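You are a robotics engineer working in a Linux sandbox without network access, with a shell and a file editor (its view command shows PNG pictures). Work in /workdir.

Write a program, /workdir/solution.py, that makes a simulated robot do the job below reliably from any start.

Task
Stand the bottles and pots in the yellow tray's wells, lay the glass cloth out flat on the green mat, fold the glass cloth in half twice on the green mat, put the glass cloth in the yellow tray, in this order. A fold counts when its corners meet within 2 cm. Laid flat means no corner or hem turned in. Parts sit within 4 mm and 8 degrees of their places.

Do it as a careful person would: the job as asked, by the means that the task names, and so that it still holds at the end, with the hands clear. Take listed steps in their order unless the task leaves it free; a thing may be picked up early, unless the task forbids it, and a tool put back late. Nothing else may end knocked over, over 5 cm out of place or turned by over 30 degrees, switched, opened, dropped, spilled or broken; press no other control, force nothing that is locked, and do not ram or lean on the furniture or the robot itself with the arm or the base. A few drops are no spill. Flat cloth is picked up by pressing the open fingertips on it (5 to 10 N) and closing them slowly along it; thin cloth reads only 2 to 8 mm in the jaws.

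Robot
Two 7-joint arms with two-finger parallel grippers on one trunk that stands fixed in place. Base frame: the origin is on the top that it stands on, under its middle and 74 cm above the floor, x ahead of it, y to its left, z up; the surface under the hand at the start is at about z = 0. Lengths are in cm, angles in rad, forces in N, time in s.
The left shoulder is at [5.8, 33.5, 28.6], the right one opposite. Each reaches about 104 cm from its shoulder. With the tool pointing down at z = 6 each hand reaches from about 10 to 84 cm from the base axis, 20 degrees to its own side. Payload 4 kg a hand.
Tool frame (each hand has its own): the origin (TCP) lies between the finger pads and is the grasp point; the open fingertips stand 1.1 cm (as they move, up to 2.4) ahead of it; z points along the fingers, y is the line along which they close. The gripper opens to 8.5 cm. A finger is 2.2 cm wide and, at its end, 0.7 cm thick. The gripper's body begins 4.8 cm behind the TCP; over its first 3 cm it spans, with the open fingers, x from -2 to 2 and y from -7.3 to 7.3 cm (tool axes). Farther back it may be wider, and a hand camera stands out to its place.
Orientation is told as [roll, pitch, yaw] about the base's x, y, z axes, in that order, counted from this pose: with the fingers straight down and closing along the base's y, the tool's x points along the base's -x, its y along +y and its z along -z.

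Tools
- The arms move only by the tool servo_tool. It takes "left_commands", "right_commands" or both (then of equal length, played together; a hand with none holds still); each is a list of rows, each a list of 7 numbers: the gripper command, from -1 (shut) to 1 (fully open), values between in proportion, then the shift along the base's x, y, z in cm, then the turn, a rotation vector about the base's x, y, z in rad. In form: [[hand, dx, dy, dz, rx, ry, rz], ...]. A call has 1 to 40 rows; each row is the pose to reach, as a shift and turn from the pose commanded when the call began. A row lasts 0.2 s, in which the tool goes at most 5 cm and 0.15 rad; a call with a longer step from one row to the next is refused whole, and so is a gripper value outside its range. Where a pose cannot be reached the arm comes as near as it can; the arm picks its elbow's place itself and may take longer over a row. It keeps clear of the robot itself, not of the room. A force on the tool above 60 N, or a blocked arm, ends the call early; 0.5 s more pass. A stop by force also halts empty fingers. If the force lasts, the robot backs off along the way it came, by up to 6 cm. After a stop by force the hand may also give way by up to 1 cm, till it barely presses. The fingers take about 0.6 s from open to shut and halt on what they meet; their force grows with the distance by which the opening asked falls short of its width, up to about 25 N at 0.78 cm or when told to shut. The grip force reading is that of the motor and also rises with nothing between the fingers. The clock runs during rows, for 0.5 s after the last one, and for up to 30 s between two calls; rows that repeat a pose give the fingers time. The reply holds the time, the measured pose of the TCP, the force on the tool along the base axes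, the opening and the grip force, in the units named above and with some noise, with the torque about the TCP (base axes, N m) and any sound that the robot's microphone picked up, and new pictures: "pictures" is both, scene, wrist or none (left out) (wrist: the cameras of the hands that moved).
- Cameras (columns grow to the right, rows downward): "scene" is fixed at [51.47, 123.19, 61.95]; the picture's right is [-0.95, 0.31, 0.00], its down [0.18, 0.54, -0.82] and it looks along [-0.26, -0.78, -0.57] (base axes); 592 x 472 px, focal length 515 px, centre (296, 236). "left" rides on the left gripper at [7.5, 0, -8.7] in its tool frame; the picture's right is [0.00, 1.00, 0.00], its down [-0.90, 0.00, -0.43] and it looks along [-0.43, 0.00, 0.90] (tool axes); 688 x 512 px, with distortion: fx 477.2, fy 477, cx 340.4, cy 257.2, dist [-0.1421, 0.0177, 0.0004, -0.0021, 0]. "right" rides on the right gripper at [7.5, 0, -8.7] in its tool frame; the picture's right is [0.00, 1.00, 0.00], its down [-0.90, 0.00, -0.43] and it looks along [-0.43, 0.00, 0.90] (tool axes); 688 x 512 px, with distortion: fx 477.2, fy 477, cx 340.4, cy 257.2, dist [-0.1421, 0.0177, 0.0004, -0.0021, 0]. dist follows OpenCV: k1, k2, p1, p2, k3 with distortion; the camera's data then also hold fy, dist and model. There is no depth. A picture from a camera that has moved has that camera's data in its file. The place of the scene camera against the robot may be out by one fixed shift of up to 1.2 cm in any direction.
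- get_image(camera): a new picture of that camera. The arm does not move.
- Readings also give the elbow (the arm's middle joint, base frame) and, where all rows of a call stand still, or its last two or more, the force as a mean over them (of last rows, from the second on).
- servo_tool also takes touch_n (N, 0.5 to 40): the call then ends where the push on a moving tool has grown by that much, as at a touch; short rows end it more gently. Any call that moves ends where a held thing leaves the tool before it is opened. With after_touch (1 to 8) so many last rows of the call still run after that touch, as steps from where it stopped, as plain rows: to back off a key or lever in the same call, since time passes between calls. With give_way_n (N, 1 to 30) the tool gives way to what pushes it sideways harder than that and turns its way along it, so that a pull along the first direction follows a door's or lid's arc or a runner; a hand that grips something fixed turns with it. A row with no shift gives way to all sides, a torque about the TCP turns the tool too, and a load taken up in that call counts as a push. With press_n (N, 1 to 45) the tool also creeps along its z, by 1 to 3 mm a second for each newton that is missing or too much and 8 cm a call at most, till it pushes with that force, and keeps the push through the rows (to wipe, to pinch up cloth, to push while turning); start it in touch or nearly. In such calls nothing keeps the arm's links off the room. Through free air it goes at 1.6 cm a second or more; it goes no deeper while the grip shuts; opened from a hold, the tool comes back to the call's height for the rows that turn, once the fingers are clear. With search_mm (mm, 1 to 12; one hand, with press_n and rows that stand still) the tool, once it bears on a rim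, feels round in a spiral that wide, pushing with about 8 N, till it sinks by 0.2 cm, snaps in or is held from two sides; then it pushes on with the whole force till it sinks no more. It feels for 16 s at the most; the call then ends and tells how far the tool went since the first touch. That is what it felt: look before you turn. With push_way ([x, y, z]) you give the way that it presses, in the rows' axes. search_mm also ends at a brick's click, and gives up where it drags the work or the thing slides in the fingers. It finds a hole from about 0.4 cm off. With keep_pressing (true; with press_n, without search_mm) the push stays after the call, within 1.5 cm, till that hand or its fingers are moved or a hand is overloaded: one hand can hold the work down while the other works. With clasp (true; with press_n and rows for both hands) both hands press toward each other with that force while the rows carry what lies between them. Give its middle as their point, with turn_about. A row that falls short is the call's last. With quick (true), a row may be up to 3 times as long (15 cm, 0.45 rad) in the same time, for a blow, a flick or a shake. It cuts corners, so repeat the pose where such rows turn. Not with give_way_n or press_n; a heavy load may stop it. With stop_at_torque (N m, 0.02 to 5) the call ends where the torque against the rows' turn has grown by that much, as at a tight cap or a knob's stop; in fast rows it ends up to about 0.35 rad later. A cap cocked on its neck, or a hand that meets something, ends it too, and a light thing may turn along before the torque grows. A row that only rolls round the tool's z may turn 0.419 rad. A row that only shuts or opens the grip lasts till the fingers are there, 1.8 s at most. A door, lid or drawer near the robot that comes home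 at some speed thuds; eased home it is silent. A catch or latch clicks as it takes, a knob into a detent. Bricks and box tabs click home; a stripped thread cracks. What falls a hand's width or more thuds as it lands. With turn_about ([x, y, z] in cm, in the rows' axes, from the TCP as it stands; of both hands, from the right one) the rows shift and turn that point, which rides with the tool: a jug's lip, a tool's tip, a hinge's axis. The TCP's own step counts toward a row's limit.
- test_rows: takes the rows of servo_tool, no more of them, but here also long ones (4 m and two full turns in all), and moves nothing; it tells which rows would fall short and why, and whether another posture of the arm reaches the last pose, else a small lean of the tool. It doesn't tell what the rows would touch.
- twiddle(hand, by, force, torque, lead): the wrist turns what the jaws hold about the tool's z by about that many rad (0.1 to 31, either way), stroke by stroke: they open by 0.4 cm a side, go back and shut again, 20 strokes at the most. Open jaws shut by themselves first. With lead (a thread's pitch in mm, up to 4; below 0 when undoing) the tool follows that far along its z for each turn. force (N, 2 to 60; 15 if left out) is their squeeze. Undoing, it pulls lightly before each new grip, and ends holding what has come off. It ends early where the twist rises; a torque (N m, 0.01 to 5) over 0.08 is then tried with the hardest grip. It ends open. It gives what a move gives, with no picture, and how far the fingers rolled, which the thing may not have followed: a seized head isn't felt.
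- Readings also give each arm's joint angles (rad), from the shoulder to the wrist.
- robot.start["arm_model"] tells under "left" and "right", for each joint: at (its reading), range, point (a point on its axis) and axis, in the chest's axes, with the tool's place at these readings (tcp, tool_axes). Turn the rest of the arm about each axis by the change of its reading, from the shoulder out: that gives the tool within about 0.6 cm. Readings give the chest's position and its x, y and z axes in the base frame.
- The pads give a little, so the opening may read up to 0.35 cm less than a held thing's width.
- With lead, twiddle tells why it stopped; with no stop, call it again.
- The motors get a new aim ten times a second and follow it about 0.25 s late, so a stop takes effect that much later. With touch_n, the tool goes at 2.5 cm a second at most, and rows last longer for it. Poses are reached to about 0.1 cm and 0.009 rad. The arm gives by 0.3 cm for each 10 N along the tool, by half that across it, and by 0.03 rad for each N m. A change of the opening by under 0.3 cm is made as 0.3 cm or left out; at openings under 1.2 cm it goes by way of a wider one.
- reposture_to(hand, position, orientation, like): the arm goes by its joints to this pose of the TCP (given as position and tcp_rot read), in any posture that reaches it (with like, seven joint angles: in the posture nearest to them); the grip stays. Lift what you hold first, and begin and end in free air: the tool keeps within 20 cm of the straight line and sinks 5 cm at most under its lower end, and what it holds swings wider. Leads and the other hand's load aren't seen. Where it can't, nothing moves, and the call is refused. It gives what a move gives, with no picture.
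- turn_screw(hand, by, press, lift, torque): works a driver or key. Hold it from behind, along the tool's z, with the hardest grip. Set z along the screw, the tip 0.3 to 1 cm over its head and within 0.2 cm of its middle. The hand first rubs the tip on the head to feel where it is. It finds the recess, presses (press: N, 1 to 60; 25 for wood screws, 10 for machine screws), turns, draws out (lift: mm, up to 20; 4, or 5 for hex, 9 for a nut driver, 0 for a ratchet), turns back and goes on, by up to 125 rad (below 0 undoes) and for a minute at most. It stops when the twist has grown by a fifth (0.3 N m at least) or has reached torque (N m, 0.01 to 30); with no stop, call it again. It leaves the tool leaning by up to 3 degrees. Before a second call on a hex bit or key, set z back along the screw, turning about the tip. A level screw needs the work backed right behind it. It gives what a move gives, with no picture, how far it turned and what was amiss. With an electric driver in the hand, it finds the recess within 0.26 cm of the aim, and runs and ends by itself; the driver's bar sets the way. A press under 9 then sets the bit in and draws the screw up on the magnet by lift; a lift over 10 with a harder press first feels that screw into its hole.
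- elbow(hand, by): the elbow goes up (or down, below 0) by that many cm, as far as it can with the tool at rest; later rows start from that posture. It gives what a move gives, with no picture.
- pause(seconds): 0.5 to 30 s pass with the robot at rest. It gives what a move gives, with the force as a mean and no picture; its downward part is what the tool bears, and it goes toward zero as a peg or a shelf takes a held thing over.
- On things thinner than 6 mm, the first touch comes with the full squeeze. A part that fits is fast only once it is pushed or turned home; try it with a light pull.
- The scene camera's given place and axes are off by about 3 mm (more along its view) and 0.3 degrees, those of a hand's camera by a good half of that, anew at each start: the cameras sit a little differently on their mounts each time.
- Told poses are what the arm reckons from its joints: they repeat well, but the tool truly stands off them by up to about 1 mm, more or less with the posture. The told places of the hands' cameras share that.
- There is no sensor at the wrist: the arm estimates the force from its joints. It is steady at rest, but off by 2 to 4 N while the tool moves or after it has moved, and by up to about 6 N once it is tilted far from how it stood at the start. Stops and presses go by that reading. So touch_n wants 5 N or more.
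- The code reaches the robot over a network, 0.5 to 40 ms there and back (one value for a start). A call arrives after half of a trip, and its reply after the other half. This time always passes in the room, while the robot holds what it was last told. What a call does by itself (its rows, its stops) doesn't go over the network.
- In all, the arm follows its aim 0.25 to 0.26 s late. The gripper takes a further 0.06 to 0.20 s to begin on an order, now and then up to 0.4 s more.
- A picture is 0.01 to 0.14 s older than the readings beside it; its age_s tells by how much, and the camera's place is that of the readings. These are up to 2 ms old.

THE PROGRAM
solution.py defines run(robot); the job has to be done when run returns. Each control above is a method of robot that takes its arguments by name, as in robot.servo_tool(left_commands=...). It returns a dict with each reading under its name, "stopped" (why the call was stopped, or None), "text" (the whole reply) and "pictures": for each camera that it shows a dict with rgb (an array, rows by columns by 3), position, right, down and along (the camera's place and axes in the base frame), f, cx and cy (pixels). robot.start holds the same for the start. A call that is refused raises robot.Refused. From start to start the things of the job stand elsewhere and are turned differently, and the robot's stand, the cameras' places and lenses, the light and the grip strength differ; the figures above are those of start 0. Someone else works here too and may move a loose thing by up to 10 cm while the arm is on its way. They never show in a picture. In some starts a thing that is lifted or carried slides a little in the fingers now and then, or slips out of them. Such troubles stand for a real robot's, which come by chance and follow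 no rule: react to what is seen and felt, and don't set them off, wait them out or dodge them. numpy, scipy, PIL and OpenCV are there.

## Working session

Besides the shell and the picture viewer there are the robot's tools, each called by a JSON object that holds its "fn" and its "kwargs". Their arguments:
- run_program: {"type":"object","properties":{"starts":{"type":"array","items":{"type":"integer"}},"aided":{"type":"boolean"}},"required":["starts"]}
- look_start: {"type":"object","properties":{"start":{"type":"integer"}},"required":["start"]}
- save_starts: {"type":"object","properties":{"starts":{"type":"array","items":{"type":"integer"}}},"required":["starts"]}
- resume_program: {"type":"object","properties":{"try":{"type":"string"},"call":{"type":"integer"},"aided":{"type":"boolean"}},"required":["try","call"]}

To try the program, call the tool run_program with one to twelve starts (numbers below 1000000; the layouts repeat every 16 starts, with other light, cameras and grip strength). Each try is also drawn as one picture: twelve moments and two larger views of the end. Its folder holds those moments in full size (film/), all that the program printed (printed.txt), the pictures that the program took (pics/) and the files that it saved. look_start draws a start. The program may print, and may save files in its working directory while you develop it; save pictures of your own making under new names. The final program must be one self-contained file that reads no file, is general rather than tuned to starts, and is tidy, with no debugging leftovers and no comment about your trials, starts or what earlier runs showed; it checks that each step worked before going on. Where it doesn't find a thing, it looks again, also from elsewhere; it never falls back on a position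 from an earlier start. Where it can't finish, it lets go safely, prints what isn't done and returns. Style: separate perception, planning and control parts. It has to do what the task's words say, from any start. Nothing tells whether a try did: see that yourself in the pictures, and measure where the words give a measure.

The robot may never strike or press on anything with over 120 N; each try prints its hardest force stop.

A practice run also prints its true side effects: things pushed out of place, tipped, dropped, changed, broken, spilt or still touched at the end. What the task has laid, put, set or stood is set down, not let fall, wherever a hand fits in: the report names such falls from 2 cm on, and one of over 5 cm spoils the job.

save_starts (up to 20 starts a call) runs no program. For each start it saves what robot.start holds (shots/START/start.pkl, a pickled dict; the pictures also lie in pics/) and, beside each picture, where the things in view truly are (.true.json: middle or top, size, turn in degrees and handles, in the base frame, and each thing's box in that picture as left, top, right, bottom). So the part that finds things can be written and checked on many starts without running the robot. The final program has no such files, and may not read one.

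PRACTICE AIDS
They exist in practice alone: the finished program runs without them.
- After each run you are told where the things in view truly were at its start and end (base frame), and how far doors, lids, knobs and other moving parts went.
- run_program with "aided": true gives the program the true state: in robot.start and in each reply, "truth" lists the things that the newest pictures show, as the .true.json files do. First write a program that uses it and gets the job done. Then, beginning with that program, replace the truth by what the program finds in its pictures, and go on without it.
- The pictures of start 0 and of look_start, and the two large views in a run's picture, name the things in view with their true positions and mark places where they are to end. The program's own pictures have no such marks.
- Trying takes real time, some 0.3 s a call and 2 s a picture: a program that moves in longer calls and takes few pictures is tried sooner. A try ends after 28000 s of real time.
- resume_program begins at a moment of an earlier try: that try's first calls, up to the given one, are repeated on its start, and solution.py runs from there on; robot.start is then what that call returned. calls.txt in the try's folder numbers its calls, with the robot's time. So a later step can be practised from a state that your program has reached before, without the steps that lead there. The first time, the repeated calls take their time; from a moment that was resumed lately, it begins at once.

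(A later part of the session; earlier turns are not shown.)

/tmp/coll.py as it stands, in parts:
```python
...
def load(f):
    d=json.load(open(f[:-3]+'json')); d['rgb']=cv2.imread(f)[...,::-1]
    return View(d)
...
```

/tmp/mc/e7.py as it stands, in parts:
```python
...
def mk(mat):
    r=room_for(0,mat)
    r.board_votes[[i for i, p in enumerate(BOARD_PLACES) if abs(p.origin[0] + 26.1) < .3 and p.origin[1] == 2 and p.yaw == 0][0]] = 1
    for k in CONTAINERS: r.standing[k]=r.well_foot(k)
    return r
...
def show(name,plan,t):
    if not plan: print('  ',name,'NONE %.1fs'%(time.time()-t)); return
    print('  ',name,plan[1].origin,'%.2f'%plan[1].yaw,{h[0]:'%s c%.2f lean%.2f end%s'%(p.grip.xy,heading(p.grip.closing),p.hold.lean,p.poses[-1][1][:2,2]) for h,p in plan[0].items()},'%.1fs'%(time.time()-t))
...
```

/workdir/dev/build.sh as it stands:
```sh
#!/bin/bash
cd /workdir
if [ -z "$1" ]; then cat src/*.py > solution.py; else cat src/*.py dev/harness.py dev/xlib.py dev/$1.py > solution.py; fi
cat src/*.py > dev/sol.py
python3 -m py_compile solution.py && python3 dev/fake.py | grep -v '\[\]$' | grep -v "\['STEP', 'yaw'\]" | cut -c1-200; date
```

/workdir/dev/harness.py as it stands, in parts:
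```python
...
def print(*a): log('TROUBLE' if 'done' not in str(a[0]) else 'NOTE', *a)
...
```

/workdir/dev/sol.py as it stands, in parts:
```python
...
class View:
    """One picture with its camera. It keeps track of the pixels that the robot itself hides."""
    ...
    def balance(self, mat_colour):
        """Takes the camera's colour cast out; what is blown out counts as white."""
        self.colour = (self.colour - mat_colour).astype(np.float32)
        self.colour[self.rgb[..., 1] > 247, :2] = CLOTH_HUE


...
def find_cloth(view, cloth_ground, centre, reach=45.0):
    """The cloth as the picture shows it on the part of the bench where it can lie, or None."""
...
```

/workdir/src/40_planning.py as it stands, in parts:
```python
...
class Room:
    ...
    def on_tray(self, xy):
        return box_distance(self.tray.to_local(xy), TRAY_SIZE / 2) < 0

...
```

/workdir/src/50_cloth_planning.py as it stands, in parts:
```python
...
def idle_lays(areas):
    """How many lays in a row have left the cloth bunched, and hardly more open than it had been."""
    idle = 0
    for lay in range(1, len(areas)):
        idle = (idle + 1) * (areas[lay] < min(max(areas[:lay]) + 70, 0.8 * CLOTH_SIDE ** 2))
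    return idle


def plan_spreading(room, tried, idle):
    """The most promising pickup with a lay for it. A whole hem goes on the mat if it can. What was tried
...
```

```bash
cd /workdir/dev; grep -v "find_body\|find_tray" ../runs/076_start75/log.txt | cut -c1-200 | tail -14; ./build.sh; cat > /tmp/t2.py <<'E'
from e7 import *
import json
class U(pickle.Unpickler):
    def find_class(s,m,n):
        return super().find_class('sol' if m=='solution' else m,n)
D=U(open('/tmp/pk2.pkl','rb')).load()
for run,mat in (('runs/075_start73',(23.5,43)),('runs/075_start74',(18.5,38)),('runs/075_start72',(23.5,33)),('runs/070_start53',(23.5,38))):
    for f,mc,r0,pts,sure in D[run][:1]+D[run][-1:]:
        d=json.load(open('/workdir/'+f[:-3]+'json')); d['rgb']=cv2.imread('/workdir/'+f)[...,::-1]
        v=View(d); v.balance(mc); r=mk(mat)
        r.cloth=c=find_cloth(v,r.cloth_ground,r0.frame.origin,14); t=time.time()
        try:
            pk,plan=plan_spreading(r,[],idle_lays([900,950,c.area]))
            print(f,c.centre,pk.name,r.on_tray(r0.corners)); show('spread',plan,t)
        except Trouble as e: print(f,e)
E
PYTHONPATH=.:$PYTHONPATH timeout 100 python3 /tmp/t2.py; grep -n "def idle_lays" -A8 ../src/50_cloth_planning.py;  grep -n "def plan_spreading" -B22 -A22 ../src/50_cloth_planning.py
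```

```text
[  6 210/128] check_wells () -> None (3, [([18.0, 69.8, 4.5], 0), ([17.9, 74.6, 3.7], 0), ([33.3, 65.1, 1.6], 88), ([18.0, 84.9, 2.8], 0)])
[ 14 222/140] find_lie (pigment pot, [34.03 65.07]) -> ([35.28 64.94  1.9 ], 3.13, 1.68) ('centre', array([33.24, 64.96,  1.68]), {'name': 'pigment pot', 'centre': [33.3, 65.1, 1.6], 'size': [3.4, 3.4
[ 16 228/145] set_upright (pigment pot, ([35.28 64.94  1.9 ], 3.13, 1.68)) -> False 
[ 16 228/145] plan_shifting () -> ((([33.24 64.96  3.05], arr), ([33.24 64.96  4.05], arr), ([33.19 59.96  4.05], arr), ([33.19 59.96  4.05], arr), ([33.19 59.96  3.25], arr)), 4.10, [35.23 59.94  1.9
[ 25 245/156] shift_fallen (pigment pot, ([35.28 64.94  1.9 ], 3.13, 1.68)) -> None {'name': 'pigment pot', 'centre': [33.2, 60.1, 1.9], 'size': [3.4, 3.4, 4.1], 'yaw': -88.0, 'tilt': 88, 'foot_top_z'
[ 36 261/171] find_lie (pigment pot, [33.89 60.13]) -> ([35.1  60.05  2.04], -3.12, 1.65) ('centre', array([33.06, 60.01,  1.89]), {'name': 'pigment pot', 'centre': [33.2, 60.1, 1.9], 'size': [3.4, 3.
[ 49 293/193]   . servo_tool stopped in row 7 (left hand): the force on the tool changed by as much as was asked; the comman  [38.5, 52.51, 5.28] [37.98, -44.98, 30.02]
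[ 51 295/194] set_down (left, pigment pot, ([38.46 52.76  4.97], arr)) -> None {'name': 'pigment pot', 'centre': [38.1, 53.8, 2.4], 'size': [3.4, 3.4, 4.1], 'yaw': -108.0, 'tilt': 0, 'foot_top_z': [0.
[ 51 295/194] set_upright (pigment pot, ([35.1  60.05  2.04], -3.12, 1.65)) -> True 
[ 56 304/204] plan_holds (left, pigment pot, [38.14 53.97  0.3 ], [18.06 79.21  0.4 ]) -> ((3.67, 0.00), (4.46, 0.00), 6.40) 
[ 65 318/213] take (left, pigment pot, (3.67, 0.00), 6.40) -> None (3.36, array([38.  , 53.77,  4.91]), [([38.1, 53.8, 2.4], 0)])
[ 72 330/223] insert (pigment pot, (4.46, 0.00)) -> None (4.59, array([17.77, 79.1 , 11.44]), [([17.9, 79.3, 2.5], 0)])
[ 78 342/232] check_wells () -> None (4, [([18.0, 69.8, 4.5], 0), ([17.9, 74.7, 3.7], 0), ([17.9, 79.3, 2.5], 0), ([18.0, 85.0, 2.8], 0)])
[ 78 342/232] True
runs/075_start73/pics/324_left.png [25.88 35.07] pair [False False False False]
   spread [45.5  7. ] 3.14 {'r': '[20.31 29.23] c0.28 lean-0.60 end[-0.52  0.23]', 'l': '[32.92 39.26] c-1.72 lean-0.45 end[-0.33 -0.29]'} 8.4s
runs/075_start73/pics/341_left.png [40.52 35.09] single [False False False False]
   spread [ 28.5 -10. ] 1.57 {'l': '[36.31 29.43] c0.73 lean0.00 end[0. 0.]'} 0.8s
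runs/075_start74/pics/671_left.png [20.99 33.75] single [False False False False]
   spread [23.5 27. ] -1.57 {'r': '[26.91 38.8 ] c-2.45 lean-0.25 end[0. 0.]'} 1.9s
runs/075_start74/pics/691_left.png [35.72 33.02] single [False False False False]
   spread [23.5 27. ] -1.57 {'l': '[31.7  38.57] c-0.79 lean0.00 end[-0.25 -0.  ]'} 1.9s
runs/075_start72/pics/523_left.png [25.41 31.83] pair [False False False False]
   spread [14.3 -3. ] 0.00 {'l': '[21.35 39.09] c-0.13 lean-0.45 end[-0.32 -0.29]', 'r': '[30.27 26.08] c2.26 lean0.00 end[-0.25  0.  ]'} 3.4s
runs/075_start72/pics/538_left.png [40.72 31.08] single [False False False False]
   spread [28.5 22. ] -1.57 {'l': '[37.07 36.57] c-0.82 lean0.00 end[0. 0.]'} 0.9s
runs/070_start53/pics/1013_left.png [26.41 33.91] pair [False False False False]
   spread [45.5  2. ] 3.14 {'r': '[21.06 28.18] c0.39 lean0.00 end[0. 0.]', 'l': '[31.65 39.48] c-2.80 lean0.45 end[ 0.41 -0.16]'} 10.5s
runs/070_start53/pics/1029_left.png [40.78 33.09] single [False False False False]
   spread [ 28.5 -15. ] 1.57 {'l': '[37.02 27.57] c0.80 lean0.00 end[0. 0.]'} 1.5s
321:def idle_lays(areas):
322-    """How many lays in a row have left the cloth bunched, and hardly more open than it had been."""
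323-    idle = 0
324-    for lay in range(1, len(areas)):
325-        idle = (idle + 1) * (areas[lay] < min(max(areas[:lay]) + 70, 0.8 * CLOTH_SIDE ** 2))
326-    return idle
327-
328-
329-def plan_spreading(room, tried, idle):
307-            for edge, rating in edges]
308-
309-
310-def inner_pickups(cloth):
311-    """Places in the midst of the cloth, for when there is no room at its outline."""
312-    spots = sorted(Grid.around(cloth.centre, 12.0, 4.0).xy.reshape(-1, 2), key=cloth.distance)[:5]
313-    return [Pickup('single', [[Grip(xy, direction(angle), 4.0, 0.0, None) for angle in np.arange(4) * np.pi / 4]],
314-                   Frame(xy, side * np.pi / 2), CLOTH_SIDE + 4, -9.0) for xy, side in product(spots, (1, -1))]
315-
316-
317-def places_of(pickup):
318-    return np.array([(grips[0].edge or grips[0]).xy for grips in pickup.grips])
319-
320-
321-def idle_lays(areas):
322-    """How many lays in a row have left the cloth bunched, and hardly more open than it had been."""
323-    idle = 0
324-    for lay in range(1, len(areas)):
325-        idle = (idle + 1) * (areas[lay] < min(max(areas[:lay]) + 70, 0.8 * CLOTH_SIDE ** 2))
326-    return idle
327-
328-
329:def plan_spreading(room, tried, idle):
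330-    """The most promising pickup with a lay for it. A whole hem goes on the mat if it can. What was tried
331-    lately, as places of pinches, counts for less, and so do two hands after some idle lays."""
332-    def promise(option):
333-        (pickup, _, bonus), places = option, places_of(option[0])
334-        return pickup.rating + bonus - 2 * sum(len(old) == len(places) and cdist(old, places).min(0).max() < 3 for old in tried)
335-
336-    pickups = sorted(pair_pickups(room.cloth), key=lambda pickup: -pickup.rating)[:8] \
337-        + single_pickups(room.cloth, 2.7 * idle) + inner_pickups(room.cloth)
338-    options = [(pickup, work_places(room, pickup), 0.0) for pickup in pickups] \
339-        + [(pickup, flat_places(room), 2.5 + 0.3 * np.cos(pickup.source.yaw)) for pickup in pickups
340-           if pickup.name == 'hem' and abs(pickup.source.yaw) < 2.2]
341-    for pickup, goals, _ in sorted(options, key=promise, reverse=True):
342-        plan = plan_lay(room, pickup, goals)
343-        if plan:
344-            return pickup, plan
345-    raise Trouble('the hands find no way to spread the cloth')
346-
347-
348-# Strokes over a corner: how far inside it the inner finger holds the cloth down, and the openings that
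349-# the outer finger goes through. One draws out what is bunched or turned over; the other bends a
350-# corner down that stands up.
351-Stroke = namedtuple('Stroke', 'inside openings')
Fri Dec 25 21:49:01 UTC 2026
```

```bash
cd /workdir; cat src/*.py | cmp - solution.py && echo clean; cp -r src old/src_077; cp solution.py old/solution_077.py
```

```text
clean
```

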